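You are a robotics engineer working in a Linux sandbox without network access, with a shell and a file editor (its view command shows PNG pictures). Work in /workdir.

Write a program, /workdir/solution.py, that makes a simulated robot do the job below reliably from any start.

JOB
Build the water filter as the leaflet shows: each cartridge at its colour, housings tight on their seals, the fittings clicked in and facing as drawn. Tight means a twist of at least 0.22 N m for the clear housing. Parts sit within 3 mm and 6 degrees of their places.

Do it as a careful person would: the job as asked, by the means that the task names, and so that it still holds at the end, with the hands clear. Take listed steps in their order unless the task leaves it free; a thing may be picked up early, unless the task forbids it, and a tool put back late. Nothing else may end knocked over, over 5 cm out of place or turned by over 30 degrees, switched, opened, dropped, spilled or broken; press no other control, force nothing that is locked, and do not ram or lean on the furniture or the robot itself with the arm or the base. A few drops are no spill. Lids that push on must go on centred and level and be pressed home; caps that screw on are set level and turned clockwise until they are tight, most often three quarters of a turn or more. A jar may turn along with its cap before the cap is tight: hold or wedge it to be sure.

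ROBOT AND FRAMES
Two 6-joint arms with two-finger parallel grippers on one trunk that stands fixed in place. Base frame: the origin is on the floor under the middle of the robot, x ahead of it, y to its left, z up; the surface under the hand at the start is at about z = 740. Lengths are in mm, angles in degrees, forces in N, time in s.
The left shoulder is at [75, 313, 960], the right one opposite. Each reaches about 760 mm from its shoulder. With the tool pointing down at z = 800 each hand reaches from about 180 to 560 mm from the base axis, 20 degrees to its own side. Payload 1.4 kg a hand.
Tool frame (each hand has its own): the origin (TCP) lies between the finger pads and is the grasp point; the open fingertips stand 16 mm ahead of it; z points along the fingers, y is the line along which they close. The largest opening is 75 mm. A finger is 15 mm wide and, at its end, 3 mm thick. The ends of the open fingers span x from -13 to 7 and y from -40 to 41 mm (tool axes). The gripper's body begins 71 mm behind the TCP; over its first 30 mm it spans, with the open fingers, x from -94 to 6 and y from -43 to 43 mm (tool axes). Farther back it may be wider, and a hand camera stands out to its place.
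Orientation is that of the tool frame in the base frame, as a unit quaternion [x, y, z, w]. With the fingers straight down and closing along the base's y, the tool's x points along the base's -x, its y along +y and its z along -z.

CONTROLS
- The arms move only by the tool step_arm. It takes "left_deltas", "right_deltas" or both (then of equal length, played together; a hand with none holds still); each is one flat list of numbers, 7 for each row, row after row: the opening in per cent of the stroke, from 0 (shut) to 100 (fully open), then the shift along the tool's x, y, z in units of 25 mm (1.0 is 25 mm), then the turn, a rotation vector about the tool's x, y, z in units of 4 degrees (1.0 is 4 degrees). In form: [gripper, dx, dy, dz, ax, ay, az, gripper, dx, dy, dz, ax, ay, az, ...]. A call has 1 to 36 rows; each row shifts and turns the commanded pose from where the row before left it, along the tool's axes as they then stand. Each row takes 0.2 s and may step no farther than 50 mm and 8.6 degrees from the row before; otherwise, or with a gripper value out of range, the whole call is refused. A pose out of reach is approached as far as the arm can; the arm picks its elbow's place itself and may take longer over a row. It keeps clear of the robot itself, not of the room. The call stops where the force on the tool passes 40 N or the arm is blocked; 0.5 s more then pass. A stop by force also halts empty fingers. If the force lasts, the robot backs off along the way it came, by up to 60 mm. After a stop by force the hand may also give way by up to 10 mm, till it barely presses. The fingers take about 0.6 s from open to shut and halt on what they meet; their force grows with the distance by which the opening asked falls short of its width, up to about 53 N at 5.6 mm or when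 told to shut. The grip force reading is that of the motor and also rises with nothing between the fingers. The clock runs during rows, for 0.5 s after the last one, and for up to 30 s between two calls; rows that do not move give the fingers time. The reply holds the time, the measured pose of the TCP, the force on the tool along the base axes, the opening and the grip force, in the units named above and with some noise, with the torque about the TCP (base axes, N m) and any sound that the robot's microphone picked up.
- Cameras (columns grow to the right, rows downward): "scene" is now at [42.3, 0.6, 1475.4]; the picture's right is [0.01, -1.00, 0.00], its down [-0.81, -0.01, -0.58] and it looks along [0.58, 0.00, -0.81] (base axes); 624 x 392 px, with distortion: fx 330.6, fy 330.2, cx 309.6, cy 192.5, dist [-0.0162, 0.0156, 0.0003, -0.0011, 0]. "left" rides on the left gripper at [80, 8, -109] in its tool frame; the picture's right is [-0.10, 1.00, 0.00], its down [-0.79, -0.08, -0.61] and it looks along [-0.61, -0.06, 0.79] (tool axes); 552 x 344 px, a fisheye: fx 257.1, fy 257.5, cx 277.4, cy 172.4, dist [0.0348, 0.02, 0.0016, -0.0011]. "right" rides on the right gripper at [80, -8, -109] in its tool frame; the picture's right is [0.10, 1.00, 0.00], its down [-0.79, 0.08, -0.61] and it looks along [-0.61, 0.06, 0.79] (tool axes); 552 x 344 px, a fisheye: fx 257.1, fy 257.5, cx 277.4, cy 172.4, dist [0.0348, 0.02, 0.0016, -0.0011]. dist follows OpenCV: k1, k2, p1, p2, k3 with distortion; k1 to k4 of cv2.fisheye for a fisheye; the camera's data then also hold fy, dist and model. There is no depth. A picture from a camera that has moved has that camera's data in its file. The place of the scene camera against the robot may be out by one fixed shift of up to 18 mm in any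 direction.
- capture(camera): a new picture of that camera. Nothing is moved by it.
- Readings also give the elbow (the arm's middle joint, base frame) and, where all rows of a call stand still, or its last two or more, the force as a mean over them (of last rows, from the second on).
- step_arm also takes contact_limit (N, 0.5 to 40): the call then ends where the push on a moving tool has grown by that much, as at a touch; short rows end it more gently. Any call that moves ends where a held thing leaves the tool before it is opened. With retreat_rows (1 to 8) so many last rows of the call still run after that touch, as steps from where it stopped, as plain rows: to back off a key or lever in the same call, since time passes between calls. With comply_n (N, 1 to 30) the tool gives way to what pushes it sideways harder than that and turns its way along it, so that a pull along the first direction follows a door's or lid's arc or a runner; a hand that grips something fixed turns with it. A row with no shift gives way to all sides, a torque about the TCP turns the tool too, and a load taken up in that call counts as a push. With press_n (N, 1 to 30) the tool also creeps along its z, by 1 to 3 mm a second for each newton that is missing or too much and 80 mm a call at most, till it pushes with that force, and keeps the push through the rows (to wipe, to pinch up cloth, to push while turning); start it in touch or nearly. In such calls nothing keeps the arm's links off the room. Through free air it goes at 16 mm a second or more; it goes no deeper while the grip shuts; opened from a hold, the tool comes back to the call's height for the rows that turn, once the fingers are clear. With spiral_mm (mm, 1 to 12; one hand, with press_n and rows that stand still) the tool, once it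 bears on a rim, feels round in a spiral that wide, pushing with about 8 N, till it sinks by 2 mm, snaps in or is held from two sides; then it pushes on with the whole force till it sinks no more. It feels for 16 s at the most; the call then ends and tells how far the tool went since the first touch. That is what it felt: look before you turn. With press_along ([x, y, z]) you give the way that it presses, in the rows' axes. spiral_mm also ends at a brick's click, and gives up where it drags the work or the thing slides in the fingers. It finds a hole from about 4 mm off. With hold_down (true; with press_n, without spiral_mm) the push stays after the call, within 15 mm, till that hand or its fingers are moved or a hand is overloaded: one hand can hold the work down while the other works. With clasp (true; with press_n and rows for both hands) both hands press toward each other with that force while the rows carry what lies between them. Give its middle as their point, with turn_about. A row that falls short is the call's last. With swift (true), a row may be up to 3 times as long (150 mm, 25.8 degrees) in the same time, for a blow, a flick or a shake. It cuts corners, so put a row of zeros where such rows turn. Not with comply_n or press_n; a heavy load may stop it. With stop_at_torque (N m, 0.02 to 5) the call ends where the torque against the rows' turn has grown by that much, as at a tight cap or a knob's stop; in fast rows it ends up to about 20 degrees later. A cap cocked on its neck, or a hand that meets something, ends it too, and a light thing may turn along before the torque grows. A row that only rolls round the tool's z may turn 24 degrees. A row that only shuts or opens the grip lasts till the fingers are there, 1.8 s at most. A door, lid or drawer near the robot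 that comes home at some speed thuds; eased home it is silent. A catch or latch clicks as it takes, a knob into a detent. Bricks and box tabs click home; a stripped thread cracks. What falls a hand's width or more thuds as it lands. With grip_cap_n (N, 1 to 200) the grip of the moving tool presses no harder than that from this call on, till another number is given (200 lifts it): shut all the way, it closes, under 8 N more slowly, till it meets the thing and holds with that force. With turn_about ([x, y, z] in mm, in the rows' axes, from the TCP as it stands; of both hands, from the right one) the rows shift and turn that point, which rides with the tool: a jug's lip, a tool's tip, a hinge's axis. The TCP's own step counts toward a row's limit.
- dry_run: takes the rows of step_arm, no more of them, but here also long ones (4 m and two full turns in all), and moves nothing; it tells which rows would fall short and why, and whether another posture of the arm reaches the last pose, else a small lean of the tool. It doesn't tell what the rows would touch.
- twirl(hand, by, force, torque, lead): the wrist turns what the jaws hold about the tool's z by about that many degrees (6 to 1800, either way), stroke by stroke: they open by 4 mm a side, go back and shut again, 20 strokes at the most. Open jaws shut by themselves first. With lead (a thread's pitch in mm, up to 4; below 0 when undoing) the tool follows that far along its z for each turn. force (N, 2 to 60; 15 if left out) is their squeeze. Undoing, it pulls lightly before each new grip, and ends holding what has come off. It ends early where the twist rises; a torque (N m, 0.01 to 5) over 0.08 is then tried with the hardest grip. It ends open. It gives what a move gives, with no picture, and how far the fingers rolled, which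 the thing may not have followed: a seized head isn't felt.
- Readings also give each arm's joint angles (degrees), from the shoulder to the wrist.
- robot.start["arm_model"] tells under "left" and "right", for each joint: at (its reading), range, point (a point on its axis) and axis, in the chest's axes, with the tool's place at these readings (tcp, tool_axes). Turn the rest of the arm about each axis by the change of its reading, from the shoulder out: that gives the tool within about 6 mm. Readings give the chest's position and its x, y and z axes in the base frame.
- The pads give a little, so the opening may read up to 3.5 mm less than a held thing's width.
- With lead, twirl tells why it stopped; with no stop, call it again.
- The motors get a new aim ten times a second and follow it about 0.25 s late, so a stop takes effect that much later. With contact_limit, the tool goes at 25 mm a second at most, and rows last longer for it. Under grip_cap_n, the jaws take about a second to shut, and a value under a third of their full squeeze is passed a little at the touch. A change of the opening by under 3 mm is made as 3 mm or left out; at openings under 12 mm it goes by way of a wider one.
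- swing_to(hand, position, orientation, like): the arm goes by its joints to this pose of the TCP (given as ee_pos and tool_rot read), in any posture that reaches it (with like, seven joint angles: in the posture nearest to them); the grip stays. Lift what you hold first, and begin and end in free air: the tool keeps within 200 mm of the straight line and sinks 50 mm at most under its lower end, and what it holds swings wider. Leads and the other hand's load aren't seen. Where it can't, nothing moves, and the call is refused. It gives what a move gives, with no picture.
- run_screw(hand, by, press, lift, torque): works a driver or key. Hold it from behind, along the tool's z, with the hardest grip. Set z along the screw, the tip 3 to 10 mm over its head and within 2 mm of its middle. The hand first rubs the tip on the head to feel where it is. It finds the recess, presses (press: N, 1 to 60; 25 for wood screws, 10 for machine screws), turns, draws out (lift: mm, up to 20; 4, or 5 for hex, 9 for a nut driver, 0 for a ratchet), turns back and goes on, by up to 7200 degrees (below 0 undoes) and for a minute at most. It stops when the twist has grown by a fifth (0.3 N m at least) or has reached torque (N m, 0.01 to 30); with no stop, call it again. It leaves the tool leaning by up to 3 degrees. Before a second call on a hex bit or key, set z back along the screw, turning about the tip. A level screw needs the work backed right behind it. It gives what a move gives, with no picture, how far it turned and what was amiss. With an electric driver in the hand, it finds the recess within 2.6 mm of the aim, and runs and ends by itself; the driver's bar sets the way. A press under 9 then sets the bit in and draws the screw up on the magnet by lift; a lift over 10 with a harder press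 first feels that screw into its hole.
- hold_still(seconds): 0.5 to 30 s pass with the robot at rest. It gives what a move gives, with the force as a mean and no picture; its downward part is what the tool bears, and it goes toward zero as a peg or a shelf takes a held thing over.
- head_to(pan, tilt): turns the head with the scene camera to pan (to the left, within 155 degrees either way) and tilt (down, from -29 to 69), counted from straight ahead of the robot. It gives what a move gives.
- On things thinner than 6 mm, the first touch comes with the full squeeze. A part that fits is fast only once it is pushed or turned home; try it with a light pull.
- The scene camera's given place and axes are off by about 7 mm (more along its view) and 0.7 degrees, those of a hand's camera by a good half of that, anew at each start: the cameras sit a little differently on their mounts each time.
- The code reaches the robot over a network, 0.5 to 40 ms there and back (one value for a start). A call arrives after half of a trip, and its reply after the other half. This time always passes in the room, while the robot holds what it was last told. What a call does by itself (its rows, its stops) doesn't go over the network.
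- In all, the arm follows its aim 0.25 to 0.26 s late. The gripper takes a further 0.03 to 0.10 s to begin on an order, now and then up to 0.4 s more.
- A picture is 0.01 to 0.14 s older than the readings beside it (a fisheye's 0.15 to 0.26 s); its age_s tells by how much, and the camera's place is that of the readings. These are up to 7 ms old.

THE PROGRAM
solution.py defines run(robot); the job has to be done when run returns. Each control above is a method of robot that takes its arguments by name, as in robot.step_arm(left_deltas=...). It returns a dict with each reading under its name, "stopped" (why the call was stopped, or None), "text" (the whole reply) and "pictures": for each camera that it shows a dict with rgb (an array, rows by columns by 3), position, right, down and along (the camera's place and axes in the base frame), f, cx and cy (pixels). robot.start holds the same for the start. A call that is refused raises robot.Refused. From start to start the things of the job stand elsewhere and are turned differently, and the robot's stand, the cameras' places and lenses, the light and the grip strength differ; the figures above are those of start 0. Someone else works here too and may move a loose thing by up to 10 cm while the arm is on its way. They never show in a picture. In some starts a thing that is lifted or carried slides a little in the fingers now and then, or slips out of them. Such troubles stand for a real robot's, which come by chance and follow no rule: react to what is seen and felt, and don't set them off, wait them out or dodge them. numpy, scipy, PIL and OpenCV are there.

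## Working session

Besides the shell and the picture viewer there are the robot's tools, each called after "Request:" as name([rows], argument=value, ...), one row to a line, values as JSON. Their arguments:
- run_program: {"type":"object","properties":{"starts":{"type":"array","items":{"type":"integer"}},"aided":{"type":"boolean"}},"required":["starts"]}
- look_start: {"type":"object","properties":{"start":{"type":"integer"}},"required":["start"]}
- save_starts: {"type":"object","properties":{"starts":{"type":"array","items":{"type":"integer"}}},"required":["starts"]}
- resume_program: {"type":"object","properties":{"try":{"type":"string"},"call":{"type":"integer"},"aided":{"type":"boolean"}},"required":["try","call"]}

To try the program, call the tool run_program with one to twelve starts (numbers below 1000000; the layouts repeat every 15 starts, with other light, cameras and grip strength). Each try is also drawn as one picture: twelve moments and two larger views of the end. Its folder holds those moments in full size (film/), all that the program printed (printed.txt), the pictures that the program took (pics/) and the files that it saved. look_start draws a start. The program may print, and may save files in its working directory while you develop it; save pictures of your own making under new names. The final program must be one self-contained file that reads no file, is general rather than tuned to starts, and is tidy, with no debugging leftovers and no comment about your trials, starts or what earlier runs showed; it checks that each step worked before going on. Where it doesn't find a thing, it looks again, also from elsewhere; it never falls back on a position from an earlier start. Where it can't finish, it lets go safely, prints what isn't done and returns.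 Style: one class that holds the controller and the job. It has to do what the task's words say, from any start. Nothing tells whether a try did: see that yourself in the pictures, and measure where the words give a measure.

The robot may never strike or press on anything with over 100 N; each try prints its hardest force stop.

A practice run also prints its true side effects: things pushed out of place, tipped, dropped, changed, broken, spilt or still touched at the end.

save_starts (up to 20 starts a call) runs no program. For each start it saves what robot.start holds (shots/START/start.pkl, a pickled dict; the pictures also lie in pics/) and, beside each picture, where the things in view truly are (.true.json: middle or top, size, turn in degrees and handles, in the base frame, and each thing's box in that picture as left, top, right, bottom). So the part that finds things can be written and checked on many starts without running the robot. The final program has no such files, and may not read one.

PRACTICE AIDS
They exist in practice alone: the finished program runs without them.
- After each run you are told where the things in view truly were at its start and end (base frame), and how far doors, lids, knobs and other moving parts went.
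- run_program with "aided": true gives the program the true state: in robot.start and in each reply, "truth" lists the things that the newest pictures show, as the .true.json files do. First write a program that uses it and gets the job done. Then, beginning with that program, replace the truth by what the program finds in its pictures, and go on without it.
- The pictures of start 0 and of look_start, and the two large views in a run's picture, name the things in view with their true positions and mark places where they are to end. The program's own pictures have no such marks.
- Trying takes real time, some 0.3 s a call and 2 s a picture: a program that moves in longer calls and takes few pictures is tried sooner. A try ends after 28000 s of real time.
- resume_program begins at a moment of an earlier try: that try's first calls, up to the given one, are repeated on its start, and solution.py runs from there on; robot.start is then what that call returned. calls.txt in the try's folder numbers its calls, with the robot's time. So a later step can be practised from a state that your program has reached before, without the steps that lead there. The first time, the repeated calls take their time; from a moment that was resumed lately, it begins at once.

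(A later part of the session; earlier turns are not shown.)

```bash
cd /workdir && cat src/d_vision.py src/e_arm.py
```

```text
# ---------------------------------------------------------------- pictures


def make_view(picture, camera, hidden=None):
    """A picture made ready for fitting; camera is its pose and hidden marks pixels to leave out."""
    rgb = picture["rgb"].astype(np.float32)
    return Record(lens=picture, camera=camera, solids=[], rgb=cv2.GaussianBlur(rgb, (0, 0), .7),
                  log=np.log(cv2.GaussianBlur(rgb, (0, 0), 1.0) + 12),
                  hidden=np.zeros(rgb.shape[:2], bool) if hidden is None else hidden)


def project(view, points):
    X = (np.asarray(points, float) - view.camera[:3, 3]) @ view.camera[:3, :3]
    lens, d = view.lens, view.lens["dist"]
    if lens["model"] == "fisheye":
        r = np.hypot(X[..., 0], X[..., 1]) + 1e-12
        a = np.arctan2(r, X[..., 2])
        s = a * a
        k = a * (1 + s * (d[0] + s * (d[1] + s * (d[2] + s * d[3])))) / r
        x, y = X[..., 0] * k, X[..., 1] * k
    else:
        depth = np.maximum(X[..., 2], 1.0)
        a, b = X[..., 0] / depth, X[..., 1] / depth
        s = np.minimum(a * a + b * b, 4.0)
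        k = 1 + s * (d[0] + s * (d[1] + s * d[4]))
        x = a * k + 2 * d[2] * a * b + d[3] * (s + 2 * a * a)
        y = b * k + 2 * d[3] * a * b + d[2] * (s + 2 * b * b)
    return np.stack([lens["f"] * x + lens["cx"], lens["fy"] * y + lens["cy"]], -1)


def sample(image, pixels):
    flat = pixels.reshape(-1, pixels.shape[-2], 2).astype(np.float32)
    out = cv2.remap(image, flat, None, cv2.INTER_LINEAR, borderMode=cv2.BORDER_REPLICATE)
    return out.reshape(pixels.shape[:-1] + image.shape[2:])


def in_sight(view, pixels):
    height, width = view.hidden.shape
    u, v = np.round(pixels[..., 0]).astype(int), np.round(pixels[..., 1]).astype(int)
    inside = (u > 4) & (u < width - 5) & (v > 4) & (v < height - 5)
    return inside & ~view.hidden[np.clip(v, 0, height - 1), np.clip(u, 0, width - 1)]


def unblocked(view, points):
    """Which points no upright cylinder (x, y, z0, z1, r) of the view's solids covers; its own outline shows."""
    eye = view.camera[:3, 3]
    ray = points - eye
    free = np.ones(len(points), bool)
    fall = np.where(np.abs(ray[:, 2]) < 1e-6, 1e-6, ray[:, 2])
    for x, y, z0, z1, r in view.solids:
        span = np.clip(np.sort([(z0 + .5 - eye[2]) / fall, (z1 - .5 - eye[2]) / fall], axis=0), 0, 1)
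        to_axis = np.array([x, y]) - eye[:2]
        near = np.clip(ray[:, :2] @ to_axis / (np.sum(ray[:, :2] ** 2, 1) + 1e-9), *span)
        free &= (span[1] <= span[0]) | (np.linalg.norm(near[:, None] * ray[:, :2] - to_axis, axis=1) > r - 1)
    return free


def contour(view, model, T):
    """The model's outline points at pose T, their normals and tangents, and which of them show."""
    rows = put(T, model)
    ray, tangent, radius = rows[:, :3] - view.camera[:3, 3], rows[:, 3:6], rows[:, 9:10]
    across = np.cross(ray, tangent)
    s = np.clip(radius / (np.linalg.norm(across, axis=1, keepdims=True) + 1e-9), 0, .9)
    back = -unit(ray - tangent * np.sum(ray * tangent, 1, keepdims=True))
    normal = unit(across) * np.sqrt(1 - s * s) + back * s
    shows = np.sum(normal * rows[:, 6:9], 1) > rows[:, 10]
    return rows[:, :3] + radius * normal, normal, tangent, shows


def on_picture(view, points, normal, tangent):
    """Pixels of outline points, and the outward directions there."""
    pixels = project(view, points)
    along = unit(project(view, points + .2 * tangent) - pixels)
    out = np.stack([along[..., 1], -along[..., 0]], -1)
    return pixels, out * np.sign(np.sum(out * (project(view, points + .2 * normal) - pixels), -1, keepdims=True))


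def contrast(step, cue):
    """How well steps of log colour (points first) agree with the points' cues."""
    shape = (-1,) + (1,) * (step.ndim - 2)
    directed = np.sum(step * CUE_WEIGHTS[cue].reshape(shape + (3,)), -1)
    return np.where(cue.reshape(shape) == 0, .5 * np.linalg.norm(step, axis=-1), directed)


def find_edges(view, pixels, out, cue, reach):
    """Offset along out of the best edge within reach of each pixel, and its weight."""
    s = np.arange(-reach - 2, reach + 2.01, .5)
    line = pixels[:, None] + out[:, None] * s[:, None]
    side = 1.2 * np.c_[-out[:, 1], out[:, 0]][:, None]
    log, rgb = (sum(sample(image, line + k * side) for k in (-1, 0, 1)) / 3 for image in (view.log, view.rgb))
    s, rows = s[2:-2], np.arange(len(pixels))
    strength = contrast(log[:, :-4] - log[:, 4:], cue)
    merit = np.minimum(strength, .25 + .15 * strength) * np.exp(-.5 * (s / (1.2 * reach)) ** 2)
    k = np.argmax(merit[:, 2:-2], 1) + 2
    colour = unit(rgb[rows, k - 2] - rgb[rows, k + 6 - (k + 6 >= rgb.shape[1]) * 2])
    slope = np.einsum("nkc,nc->nk", rgb[:, :-4] - rgb[:, 4:], colour)
    nearby = np.abs(np.arange(len(s)) - k[:, None]) <= 3
    j = np.clip(np.argmax(np.where(nearby, slope, -1e9), 1), 1, len(s) - 2)
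    a, b, c = slope[rows, j - 1], slope[rows, j], slope[rows, j + 1]
    offset = s[j] + .5 * np.clip(.5 * (a - c) / np.minimum(a - 2 * b + c, -1e-6), -1, 1)
    peak = (b >= a) & (b >= c) & (b > 0)
    return offset, peak * np.clip((strength[rows, k] - .035) / .08, 0, 1)


def measure(view, model, T, reach):
    """The visible outline against the picture: offsets, weights and their slopes by nudges of T."""
    points, normal, tangent, shows = contour(view, model, T)
    pixels, out = on_picture(view, points, normal, tangent)
    rows = np.flatnonzero(shows & in_sight(view, pixels) & unblocked(view, points))
    points, pixels, out = points[rows], pixels[rows], out[rows]
    offset = weight = np.zeros(0)
    if len(rows):
        offset, weight = find_edges(view, pixels, out, model[rows, 11].astype(int), reach)
    G = np.stack([np.sum((project(view, points + .05 * e) - pixels) * out, 1) / .05 for e in np.eye(3)], 1)
    return Record(rows=rows, pixels=pixels, out=out, offset=offset, weight=weight,
                  slopes=np.c_[G, np.radians(np.cross(points - T[:3, 3], G))])


def fit(views, model, T, spread, reaches=(6, 4, 3, 2, 2), expected=None):
    """Refines the pose T. spread tells how far it may be from the expected one (six sigmas or a covariance)."""
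    expected = T if expected is None else expected
    spread = np.asarray(spread, float)
    prior = .5 * (np.diag(spread ** -2) if spread.ndim == 1 else np.linalg.inv(spread))
    for reach in reaches:
        seen = [measure(view, model, T, reach) for view in views]
        J, offset, weight = (np.concatenate([getattr(m, k) for m in seen]) for k in ("slopes", "offset", "weight"))
        step, drawn = np.zeros(6), prior @ gap(T, expected)
        for width in (.7, .6, .4, .3, .3):
            w = weight / (1 + ((offset - J @ step) / (width * reach)) ** 2) ** 2
            information = J.T @ (J * w[:, None])
            step = np.linalg.solve(information + prior, J.T @ (w * offset) + drawn)
        T = nudge(T, step)
    hits = np.sum(weight * np.exp(-.5 * ((offset - J @ step) / .7) ** 2))
    return Record(pose=T, hits=hits, share=hits / max(len(offset), 1), count=len(offset), information=information)


def scan(view, model, poses, span, step, keep=5):
    """The best fitting of all level shifts, up to span, of these poses."""
    ticks = np.arange(-span, span + .1, step)
    grid = np.stack([*np.meshgrid(ticks, ticks), np.zeros((len(ticks),) * 2)], -1).reshape(-1, 3)
    image = cv2.GaussianBlur(view.log, (0, 0), 1.0)
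    found = []
    for T in poses:
        points, normal, tangent, shows = contour(view, model, T)
        rows = np.flatnonzero(shows)
        rows = rows[np.linspace(0, len(rows) - 1, min(len(rows), 70)).astype(int)]
        out = on_picture(view, points[rows], normal[rows], tangent[rows])[1][:, None] * 2.0
        pixels = project(view, points[rows, None] + grid)
        agree = contrast(sample(image, pixels - out) - sample(image, pixels + out), model[rows, 11].astype(int))
        score = np.mean(in_sight(view, pixels) * np.clip(agree / .2, -.5, 1), 0).reshape(len(ticks), -1)
        peaks = np.flatnonzero(score == ndimage.maximum_filter(score, 5))
        found += [(score.flat[i], T, grid[i]) for i in peaks[np.argsort(-score.flat[peaks])[:keep]]]
    found.sort(key=lambda f: -f[0])
    return [shifted(T, by) for _, T, by in found[:keep]]


# ---------------------------------------------------------------- the arms

JOINTS = [0, 1, 3, 4, 5, 6]
STIFFNESS = np.array([1.4, 1.4, 1.4, .175, .175, .175])    # motor torque for a degree of lag
FRICTION = np.array([.2, .8, .45, .5, .42, .25])           # lag of a moving joint
WRIST_LAG = 8.5                                            # with more, the arm counts as blocked
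BACKLASH = np.array([-.15, -.06, -.02, -.05, -.06, -.08])
USUAL_ERRORS = np.r_[np.zeros(12), 0, .07, .03, .25, .6, 0, 0, 0, 0, 0, -.9, 0]
ERROR_SPREAD = np.r_[2, 1.5, 1.5, 2.5, 2.5, 2.5, 4, 4, 4, .4, .4, .4,
                     .01, .05, .05, .25, .25, .01, 9, 4, 3, .4, .5, .5]
FINGERTIP = np.array([6.5, 0, 15])
FINGER_EDGE = np.array([[-41.75, 1.48, -27], [-6.33, -.2, 13.78], [6.51, 0, 14.96],
                        [6.68, 2.59, 14.72], [6.63, 7.38, -11.88], [6.93, 22.9, -50]])


def make_arm(start, hand):
    model, side = start["arm_model"][hand], 1 if hand == "left" else -1
    chest = np.array(start["chest position"])
    home = pose(model["tcp"] + chest)
    home[:3, :3] = Rotation.from_matrix(np.transpose(model["tool_axes"])).as_matrix()
    camera = pose((80, 8 * side, -109.5))
    camera[:3, :3] = Rotation.from_matrix(np.transpose(
        [[-.0975 * side, .9952, 0], [-.7873, -.0772 * side, -.6117], [-.6088, -.0597 * side, .7911]])).as_matrix()
    zero = np.array(model["at"])[JOINTS]
    arm = Record(name=hand, side=side, zero=zero, limits=np.array(model["range"])[JOINTS], home=home,
                 points=np.array(model["point"])[JOINTS] + chest, axes=unit(np.array(model["axis"])[JOINTS]),
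                 camera=camera, joints=zero.copy(), aim=zero.copy(), way=np.zeros(6),
                 opening=75.0, width=75.0, held=None)
    set_errors(arm, USUAL_ERRORS)
    return arm


def chain(arm, joints):
    """The tool's pose and the joints' points and axes."""
    T, points, axes = np.eye(4), np.zeros((6, 3)), np.zeros((6, 3))
    for i in range(6):
        points[i], axes[i] = carry(T, arm.points[i]), T[:3, :3] @ arm.axes[i]
        turn = pose(turn=arm.axes[i] * (joints[i] - arm.zero[i]))
        turn[:3, 3] = arm.points[i] - turn[:3, :3] @ arm.points[i]
        T = T @ turn
    return T @ arm.home, points, axes


def jacobian(arm, joints):
    """The tool's pose, and its nudge for a degree of each joint."""
    T, points, axes = chain(arm, joints)
    return T, np.c_[np.radians(np.cross(axes, T[:3, 3] - points)), axes].T


def solve(arm, target, joints):
    """Joint angles for a tool pose, found from these on, and by how much they miss it."""
    scale = np.array([1, 1, 1, 3, 3, 3.0])
    for _ in range(40):
        T, J = jacobian(arm, joints)
        error, J = gap(T, target) * scale, J * scale[:, None]
        if np.linalg.norm(error) < .02:
            break
        step = np.linalg.solve(J.T @ J + .01 * np.eye(6), J.T @ error)
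        joints = np.clip(joints + step * min(1, 20 / np.abs(step).max()), *arm.limits.T)
    return joints, np.linalg.norm(error)


def weight_torques(arm, joints):
    T, points, axes = chain(arm, joints)
    middles = np.r_[(points[1:4] + points[2:5]) / 2, [points[5], carry(T, (-35, 0, -85))]]
    weights = np.outer([1.3, 1.0, .4, .4, .7], -9.81 * UP)
    return np.array([np.sum(np.cross(middles - points[j], weights)[max(0, j - 1):], 0) @ axes[j] / 1000
                     for j in range(6)])


def pushing_lag(arm, joints, point, force):
    """The joints' lag with which the tool's point pushes down, leaning ahead where the wrist is too weak."""
    tool, J = jacobian(arm, joints)
    per_newton = np.degrees(lever(tool[:3, :3] @ point) @ J)[:3] / 1000 / STIFFNESS
    down, ahead = -force * per_newton[2], unit(tool[:3, 2] * (1, 1, 0)) @ per_newton
    return down + ahead * max(0, down[3] - WRIST_LAG) / max(-ahead[3], .3)


def misreading(errors, torques, way):
    """True joint angles less the read ones."""
    return errors[:6] + errors[12:18] * torques + BACKLASH * way


def finger_model(width):
    rows = []
    for side in (1, -1):
        edge = FINGER_EDGE * (1, side, 1) + (0, side * width / 2, 0)
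        rows += [bits(spaced(a, b, n), (a - b) * side, UP, 0, -2, "dark", False)
                 for a, b, n in zip(edge, edge[1:], (16, 3, 1, 10, 14))]
    return np.concatenate(rows)


def gripper_cover(view, tool, width):
    """The pixels that the camera's own gripper covers."""
    finger = np.r_[FINGER_EDGE, [[7, 29, -58], [7, 20, -70], [-60, 2, -55], [7, 0, -60]]]
    body = np.array(list(product((-70, 7), (-48, 48), (-68, -100))), float)
    cover = np.zeros(view.hidden.shape, np.uint8)
    for corners in (finger + (0, width / 2, 0), finger * (1, -1, 1) - (0, width / 2, 0), body):
        lines = np.concatenate([spaced(a, b, 8) for a in corners for b in corners])
        hull = cv2.convexHull(project(view, carry(tool, lines)).round().astype(np.int32))
        cv2.fillConvexPoly(cover, hull, 1)
    return cv2.dilate(cover, np.ones((7, 7), np.uint8)) > 0


def gripper_points(width):
    """Points on the surface of the hand, its camera and the wrist, in the tool's frame."""
    corners = [[-6.3, 0, 14], [6.6, 0, 15], [6.6, 2.6, 15], [6.6, 7.4, -12], [7, 23, -50], [7, 29, -58], [-45, 27, -58],
               [-92, 25, -58], [-92, 2, -48], [-60, 2, -40], [-42, 1.5, -27], [-6.3, 3, 14], [-30, 20, -45]]
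    finger = np.concatenate([np.linspace(a, b, 4) for a, b in zip(corners, corners[1:])]) + (0, width / 2, 0)
    body = list(product(np.linspace(-94, 6, 6), np.linspace(-43, 43, 5), (-66, -90)))
    wrist = np.concatenate([32 * spokes(8) + (x, 0, z) for x, z in ((-43, -115), (-43, -150), (-43, -195), (-105, -145))])
    camera = np.r_[list(product((65, 100), (-21, 0, 21), (-105, -134))), spaced((-10, 0, -121), (65, 0, -121), 5)]
    return np.r_[finger, finger * (1, -1, 1), body, wrist, camera]


def set_errors(arm, errors):
    """errors: joint offsets, the camera's seat, extra flex and the arm's mounting, six numbers each."""
    root = pose(arm.points[0])
    mounting = nudge(root, errors[18:]) @ inverse(root)
    arm.errors, arm.seat = errors, nudge(arm.camera, errors[6:12])
    arm.true = Record(zero=arm.zero, limits=arm.limits, home=mounting @ arm.home,
                      points=carry(mounting, arm.points), axes=arm.axes @ mounting[:3, :3].T)


def lever(offset):
    """Turns a nudge of a body about one point into the nudge of a point that far from it."""
    out = np.eye(6)
    out[:3, 3:] = np.radians(np.cross(np.eye(3), offset)).T
    return out


def sighting(arm, camera, found, thing):
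    """What the fit of a thing on the table (or, with None, of the fingers) tells about the arm."""
    scatter = lever(found.pose[:3, 3] - camera[:3, 3]) * (np.repeat((.3, .1), 3) if thing else np.repeat((.1, .03), 3))
    noise = .25 * np.linalg.inv(found.information + 1e-4 * np.eye(6)) + scatter @ scatter.T
    return Record(arm=arm, joints=arm.joints, way=arm.way, torques=weight_torques(arm, arm.joints), thing=thing,
                  seen=inverse(camera) @ found.pose, camera=camera, pose=found.pose, misfit=0.0,
                  whiten=np.linalg.cholesky(np.linalg.inv(noise)).T)


def calibrate(arms, sightings, things):
    """Fits the arms' errors and the things' poses on the table to the sightings."""
    of_arm = {arm.name: 24 * i for i, arm in enumerate(arms)}
    of_thing = {name: 24 * len(arms) + 3 * i for i, name in enumerate(things)}
    size = 24 * len(arms) + 3 * len(things) + 1
    for _ in range(4):
        table = next(iter(things.values()))[2, 3]
        H = np.diag(np.r_[np.tile(ERROR_SPREAD, len(arms)), np.tile((200, 200, 30), len(things)), 1.0] ** -2)
        b = H @ np.r_[np.ravel([USUAL_ERRORS - arm.errors for arm in arms]), np.zeros(3 * len(things)), TABLE - table]
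        for s in sightings:
            arm, J, i = s.arm, np.zeros((6, size)), of_arm[s.arm.name]
            tool, thing = np.eye(4), np.eye(4)
            if s.thing:
                tool, by_joint = jacobian(arm.true, s.joints + misreading(arm.errors, s.torques, s.way))
                thing = things[s.thing]
                by_joint = lever(thing[:3, 3] - tool[:3, 3]) @ by_joint
                J[:, i:i + 6], J[:, i + 12:i + 18] = by_joint, by_joint * s.torques
                J[:, i + 18:i + 24] = lever(thing[:3, 3] - arm.true.points[0])
                J[[0, 1, 5, 2], [*range(of_thing[s.thing], of_thing[s.thing] + 3), -1]] = -1
            camera = tool @ arm.seat
            J[:, i + 6:i + 12] = lever(thing[:3, 3] - camera[:3, 3]) @ np.kron(np.eye(2), tool[:3, :3])
            J, error = s.whiten @ J, s.whiten @ gap(camera @ s.seen, thing)
            s.misfit = np.linalg.norm(error)
            weight = 1 / np.sqrt(1 + (s.misfit / 4) ** 2)
            H, b = H + weight * J.T @ J, b + weight * J.T @ error
        step = np.linalg.solve(H, b)
        for arm in arms:
            set_errors(arm, arm.errors + step[of_arm[arm.name]:][:24])
        for name in things:
            x, y, yaw = step[of_thing[name]:][:3]
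            things[name] = nudge(things[name], (x, y, step[-1], 0, 0, yaw))
```

```bash
cd /workdir && cat src/m_class.py
```

```text
class Trouble(Exception):
    """A step did not work."""


class Stopped(Trouble):
    """The robot ended a move early."""


class FilterBuilder:
    def __init__(self, robot):
        self.robot = robot
        self.arms = {hand: make_arm(robot.start, hand) for hand in ("left", "right")}
        self.sightings = []
        self.things = {}
        self.parts = []
        self.heard = ""
        self.read(robot.start)

    # ------------------------------------------------------------ moving

    def read(self, reply):
        self.reply = reply
        self.heard += reply.get("heard") or ""
        for arm in self.arms.values():
            joints = np.array(reply[arm.name + "_joint angles"])[JOINTS]
            T, J = jacobian(arm, joints)
            finer = np.linalg.solve(J[:3] @ J[:3].T + 12 * np.eye(3), reply[arm.name + "_ee_pos"] - T[:3, 3])
            joints = joints + J[:3].T @ finer
            arm.way = np.where(np.abs(joints - arm.joints) > .15, np.sign(joints - arm.joints), arm.way)
            arm.joints, arm.width = joints, reply[arm.name + "_width"]

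    def true_joints(self, arm):
        return arm.joints + misreading(arm.errors, weight_torques(arm, arm.joints), arm.way)

    def tool(self, arm):
        """Where the tool truly is."""
        return chain(arm.true, self.true_joints(arm))[0]

    def readings_for(self, arm, poses):
        """What the joints will read when the tool is at each of these poses."""
        joints, out = self.true_joints(arm), []
        for T in poses:
            joints, miss = solve(arm.true, T, joints)
            if miss > 3:
                raise Trouble(f"the {arm.name} arm cannot reach {T[:3, 3].round()}")
            out.append(joints - misreading(arm.errors, weight_torques(arm, joints), arm.way))
        return out

    def send(self, arm, aims, rest=0, **options):
        """Plays the motors' aims, given as joint angles."""
        rows, last = [], chain(arm, arm.aim)[0]
        for aim in aims:
            for T in between(last, chain(arm, aim)[0], 45, 8):
                step = gap(np.eye(4), inverse(last) @ T)
                rows.append([arm.opening / .75, *step[:3] / 25, *step[3:] / 4])
                arm.aim, last = aim, T
        rows += [[arm.opening / .75, 0, 0, 0, 0, 0, 0]] * rest
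        for i in range(0, len(rows), 36):
            deltas = {arm.name + "_deltas": np.ravel(rows[i:i + 36]).tolist()}
            self.read(self.robot.step_arm(**deltas, **options))
            if self.reply["stopped"]:
                why = self.reply["stopped"]
                self.relax(arm)
                raise Stopped(why)

    def relax(self, arm):
        """Puts the motors' aim where the arm is."""
        T = chain(arm, arm.joints)[0]
        arm.aim = arm.joints
        self.read(self.robot.swing_to(hand=arm.name, position=T[:3, 3].tolist(),
                                      orientation=Rotation.from_matrix(T[:3, :3]).as_quat().tolist()))

    def follow(self, arm, poses, push=0, sway=0, rest=0, **options):
        """Leads the tool through the poses, making up for friction, pushing down and swaying the wrist."""
        aims, last, way = [], arm.joints, np.zeros(6)
        push -= arm.held.kind.weight if arm.held else 0
        point = arm.held.in_hand[:3, 3] if arm.held else np.zeros(3)
        for i, joints in enumerate(self.readings_for(arm, poses)):
            joints[3:5] += sway * np.array([-np.sin(i), .7 * np.cos(i)])
            way = np.clip(way + (joints - last) / .15, -1, 1)
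            aims.append(joints + FRICTION * way + pushing_lag(arm, joints, point, push))
            last = joints
        self.send(arm, aims, rest, **options)

    def move(self, arm, *poses, step=30, turn=6, **options):
        path = [self.tool(arm)]
        for T in poses:
            path += between(path[-1], T, step, turn)
        self.follow(arm, path[1:], **options)

    def settle(self, arm, T, within=.6, height=2.5, about=(0, 0, 0), tries=10):
        """Creeps up on the pose until the tool's point about is there, at last with the wrist alone."""
        for attempt in range(tries + 1):
            now, J = jacobian(arm.true, self.true_joints(arm))
            error = np.r_[carry(T, about) - carry(now, about), gap(now, T)[3:]]
            miss = np.linalg.norm(error[:2])
            if attempt == tries or (miss < within and abs(error[2]) < height and np.abs(error[3:]).max() < 1.2):
                return miss
            J = lever(carry(now, about) - now[:3, 3]) @ J
            weights = np.array([1, 1, within / height, .5, .5, .5])
            for free in ([3, 4, 5], [0, 3, 4, 5], [0, 2, 3, 4, 5], [0, 1, 2, 3, 4, 5]):
                step = np.zeros(6)
                step[free] = np.linalg.lstsq((J * weights[:, None])[:, free], error * weights, rcond=None)[0]
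                if np.linalg.norm((error - J @ step) * weights) < .8 * within:
                    break
            way, lag = np.sign(step), arm.aim - arm.joints
            onward = np.maximum(lag * way, .7 * FRICTION) * way
            self.send(arm, [np.where(np.abs(step) > .03, arm.joints + step + onward, arm.joints + .5 * lag)], rest=1)

    def grip(self, arm, opening, force=200):
        arm.opening = float(np.clip(opening, 0, 75))
        self.send(arm, [], rest=2, grip_cap_n=force)

    # ------------------------------------------------------------ keeping clear

    def solids(self, but=None):
        """The parts that stand about, as upright cylinders (x, y, z0, z1, r)."""
        return [solid for part in self.parts if part is not but and part.state != "held"
                for solid in stand(part.pose, part.kind.solids)]

    def clearance(self, points, but=None):
        """The least distance of these points from the table and all that is on it."""
        least = points[:, 2].min() - TABLE
        for name, half in (("base", (190, 55, DECK)), ("left", (120, 135, 12)), ("right", (120, 110, 12))):
            outside = np.abs(carry(inverse(self.things[name]), points)) - half
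            least = min(least, (np.linalg.norm(np.maximum(outside, 0), axis=1) + np.minimum(outside.max(1), 0)).min())
        for x, y, z0, z1, r in self.solids(but) + stand(self.things["base"], BASE_SOLIDS):
            a, b = np.hypot(points[:, 0] - x, points[:, 1] - y) - r, np.maximum(points[:, 2] - z1, z0 - points[:, 2])
            least = min(least, (np.hypot(np.maximum(a, 0), np.maximum(b, 0)) + np.minimum(np.maximum(a, b), 0)).min())
        return least

    def reaches(self, arm, poses, bent=36):
        """Whether the arm takes all these poses with its elbow so far bent and room left in every joint."""
        joints = np.array([0, 35, 80, 20, 90, 0.0])
        for T in poses:
            joints, miss = solve(arm.true, T, joints)
            if miss > .5 or joints[2] < bent or np.abs(joints[:, None] - arm.limits).min() < 4:
                return False
        return True

    def highest(self, arm, T, level):
        """T raised to the level, or as near to it as the arm reaches."""
        for z in np.arange(level, T[2, 3], -15):
            if self.reaches(arm, [shifted(T, (z - T[2, 3]) * UP)]):
                return shifted(T, (z - T[2, 3]) * UP)
        return T

    def travel(self, arm, goal):
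        """Goes up, across and down to the goal, as low as is clear with what the hand holds."""
        self.relax(arm)
        here, points = self.tool(arm), gripper_points(max(arm.width, arm.opening))
        if arm.held:
            load = [r * spokes(10) + (x, y, z) for x, y, z0, z1, r in arm.held.kind.solids
                    for z in np.linspace(z0, z1, 2 + int((z1 - z0) / 30))]
            points = np.r_[points, carry(arm.held.in_hand, np.concatenate(load))]
        best = 4, None
        for rise, detour in sorted(product(range(0, 260, 20), (0, 70, 140)), key=sum):
            level = max(here[2, 3], goal[2, 3]) + rise
            lane = []
            for T in (here, goal):
                inward = (arm.points[0] - T[:3, 3]) * (1, 1, 0)
                by = np.clip(np.linalg.norm(inward) - 300, 0, detour)
                lane.append(shifted(T, (level - T[2, 3]) * UP + by * unit(inward)))
            if not self.reaches(arm, [lane[0], nudge(lane[0], gap(*lane) / 2), lane[1]]):
                continue
            route = [self.highest(arm, here, level), *lane, self.highest(arm, goal, level)]
            room = min(self.clearance(carry(T, points)) for a, b in zip(route, route[1:]) for T in between(a, b, 20))
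            if room > best[0]:
                best = room, route
            if room > 20:
                break
        route = best[1]
        if route is None:
            raise Trouble(f"the {arm.name} arm has no clear way to {goal[:3, 3].round()}")
        if route[0][2, 3] - here[2, 3] > 10:
            self.move(arm, route[0])
        self.move(arm, *route[1:])
        if route[-1][2, 3] - goal[2, 3] > 1:
            self.move(arm, goal, step=20)

    def park(self, arm):
        self.travel(arm, tool_at((320, 430 * arm.side, 1000), 20 * arm.side, 30))

    # ------------------------------------------------------------ seeing

    def picture(self, camera):
        return self.robot.capture(camera=camera)["pictures"][camera]

    def look(self, arm):
        self.send(arm, [], rest=1)
        tool = self.tool(arm)
        view = make_view(self.picture(arm.name), tool @ arm.seat)
        view.hidden = gripper_cover(view, tool, arm.width)
        return view

    def overview(self):
        picture = self.picture("scene")
        camera = pose(picture["position"])
        camera[:3, :3] = Rotation.from_matrix(np.transpose([picture[k] for k in ("right", "down", "along")])).as_matrix()
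        return make_view(picture, camera)

    def viewpoint(self, arm, target, distance, yaw=0, pitch=10, lean=0):
        """The tool pose that shows the target clear of the fingers, from that far."""
        T = tool_at((0, 0, 0), yaw, pitch, lean)
        return shifted(T, target - carry(T, arm.camera[:3, 3] + distance * unit((-.33, -.04 * arm.side, .94))))

    def inspect(self, arm, target, turn=0):
        """A picture of the target from as steeply above as the arm safely gets."""
        yaw, points = heading(target - arm.points[0]) + turn, gripper_points(75)
        for distance, pitch in sorted(product(range(220, 400, 30), range(0, 60, 10)), key=lambda c: c[0] + 4 * c[1]):
            T = self.viewpoint(arm, target, distance, yaw, pitch)
            if T[2, 3] > TABLE + 190 and self.clearance(carry(T, points)) > 25 and self.reaches(arm, [T], 45):
                self.travel(arm, T)
                return self.look(arm)
        raise Trouble(f"the {arm.name} hand cannot look at {target.round()}")

    def search(self, view, model, T, span, step, yaws, spread, keep=5, lifts=(0,), reaches=(6, 4, 3, 2, 2)):
        """The best fit of the model near T."""
        poses = scan(view, model, [nudge(T, (0, 0, z, 0, 0, yaw)) for yaw in yaws for z in lifts], span, step, keep)
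        return max((fit([view], model, guess, spread, reaches) for guess in poses), key=lambda found: found.hits)

    def survey(self):
        view = self.overview()
        for name, y in (("base", 0), ("left", 340), ("right", -340)):
            found = self.search(view, FIXTURES[name], upright(480, y, TABLE, -90), 170, 5, range(-32, 33, 4),
                                (10, 10, .01, .01, .01, 5))
            self.things[name] = upright(*found.pose[:2, 3], TABLE, heading(found.pose[:3, 0]))

    def seat_camera(self, arm):
        """Finds how the camera sits on the hand from the outline of the fingers."""
        self.move(arm, tool_at((330, 300 * arm.side, 990), 0, 15), tool_at((450, 300 * arm.side, 1000), 0, 60), rest=1)
        view, model = make_view(self.picture(arm.name), arm.camera), finger_model(arm.width)
        spread, rest = (3, 3, 3, .35, .35, .35), np.eye(4)
        tries = [fit([view], model, pose((.8 * a, b, .6 * a)), spread, (4, 3), rest)
                 for a, b in product((-10, -5, 0, 5, 10), repeat=2)]
        found = fit([view], model, max(tries, key=lambda f: f.hits).pose, spread, (3, 2, 2), rest)
        self.sightings.append(sighting(arm, arm.camera, found, None))
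        calibrate(list(self.arms.values()), self.sightings, self.things)
        return found

    def sight(self, arm, name, x, distance, yaw, pitch, lean):
        """Looks at the base or a board from one more side and improves the calibration."""
        T = self.things[name]
        self.move(arm, self.viewpoint(arm, carry(T, (x * arm.side, -10, 20)), distance, yaw * arm.side, pitch, lean * arm.side))
        view = self.look(arm)
        found = self.search(view, FIXTURES[name], T, 42, 3, (-6, -3, 0, 3, 6), (20, 20, 20, 5, 5, 5), 8, (-15, 0, 15),
                            (10, 8, 6, 4, 3, 2, 2))
        self.sightings.append(sighting(arm, view.camera, found, name))
        calibrate(list(self.arms.values()), self.sightings, self.things)
        view.sighting = self.sightings[-1]
        return view, found

    def get_bearings(self):
        views = {}
        for arm in self.arms.values():
            self.move(arm, tool_at((260, 440 * arm.side, 990)))
        self.survey()
        for hand, arm in self.arms.items():
            self.seat_camera(arm)
            for name, *place in CALIBRATION_VIEWS:
                view, found = self.sight(arm, name or hand, *place)
                if not name:
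                    views.setdefault(hand, []).append(view)
            self.move(arm, tool_at((260, 440 * arm.side, 990)))
        for hand, arm in self.arms.items():
            for view in views[hand]:
                s = view.sighting
                view.camera = chain(arm.true, s.joints + misreading(arm.errors, s.torques, s.way))[0] @ arm.seat
        return views
```

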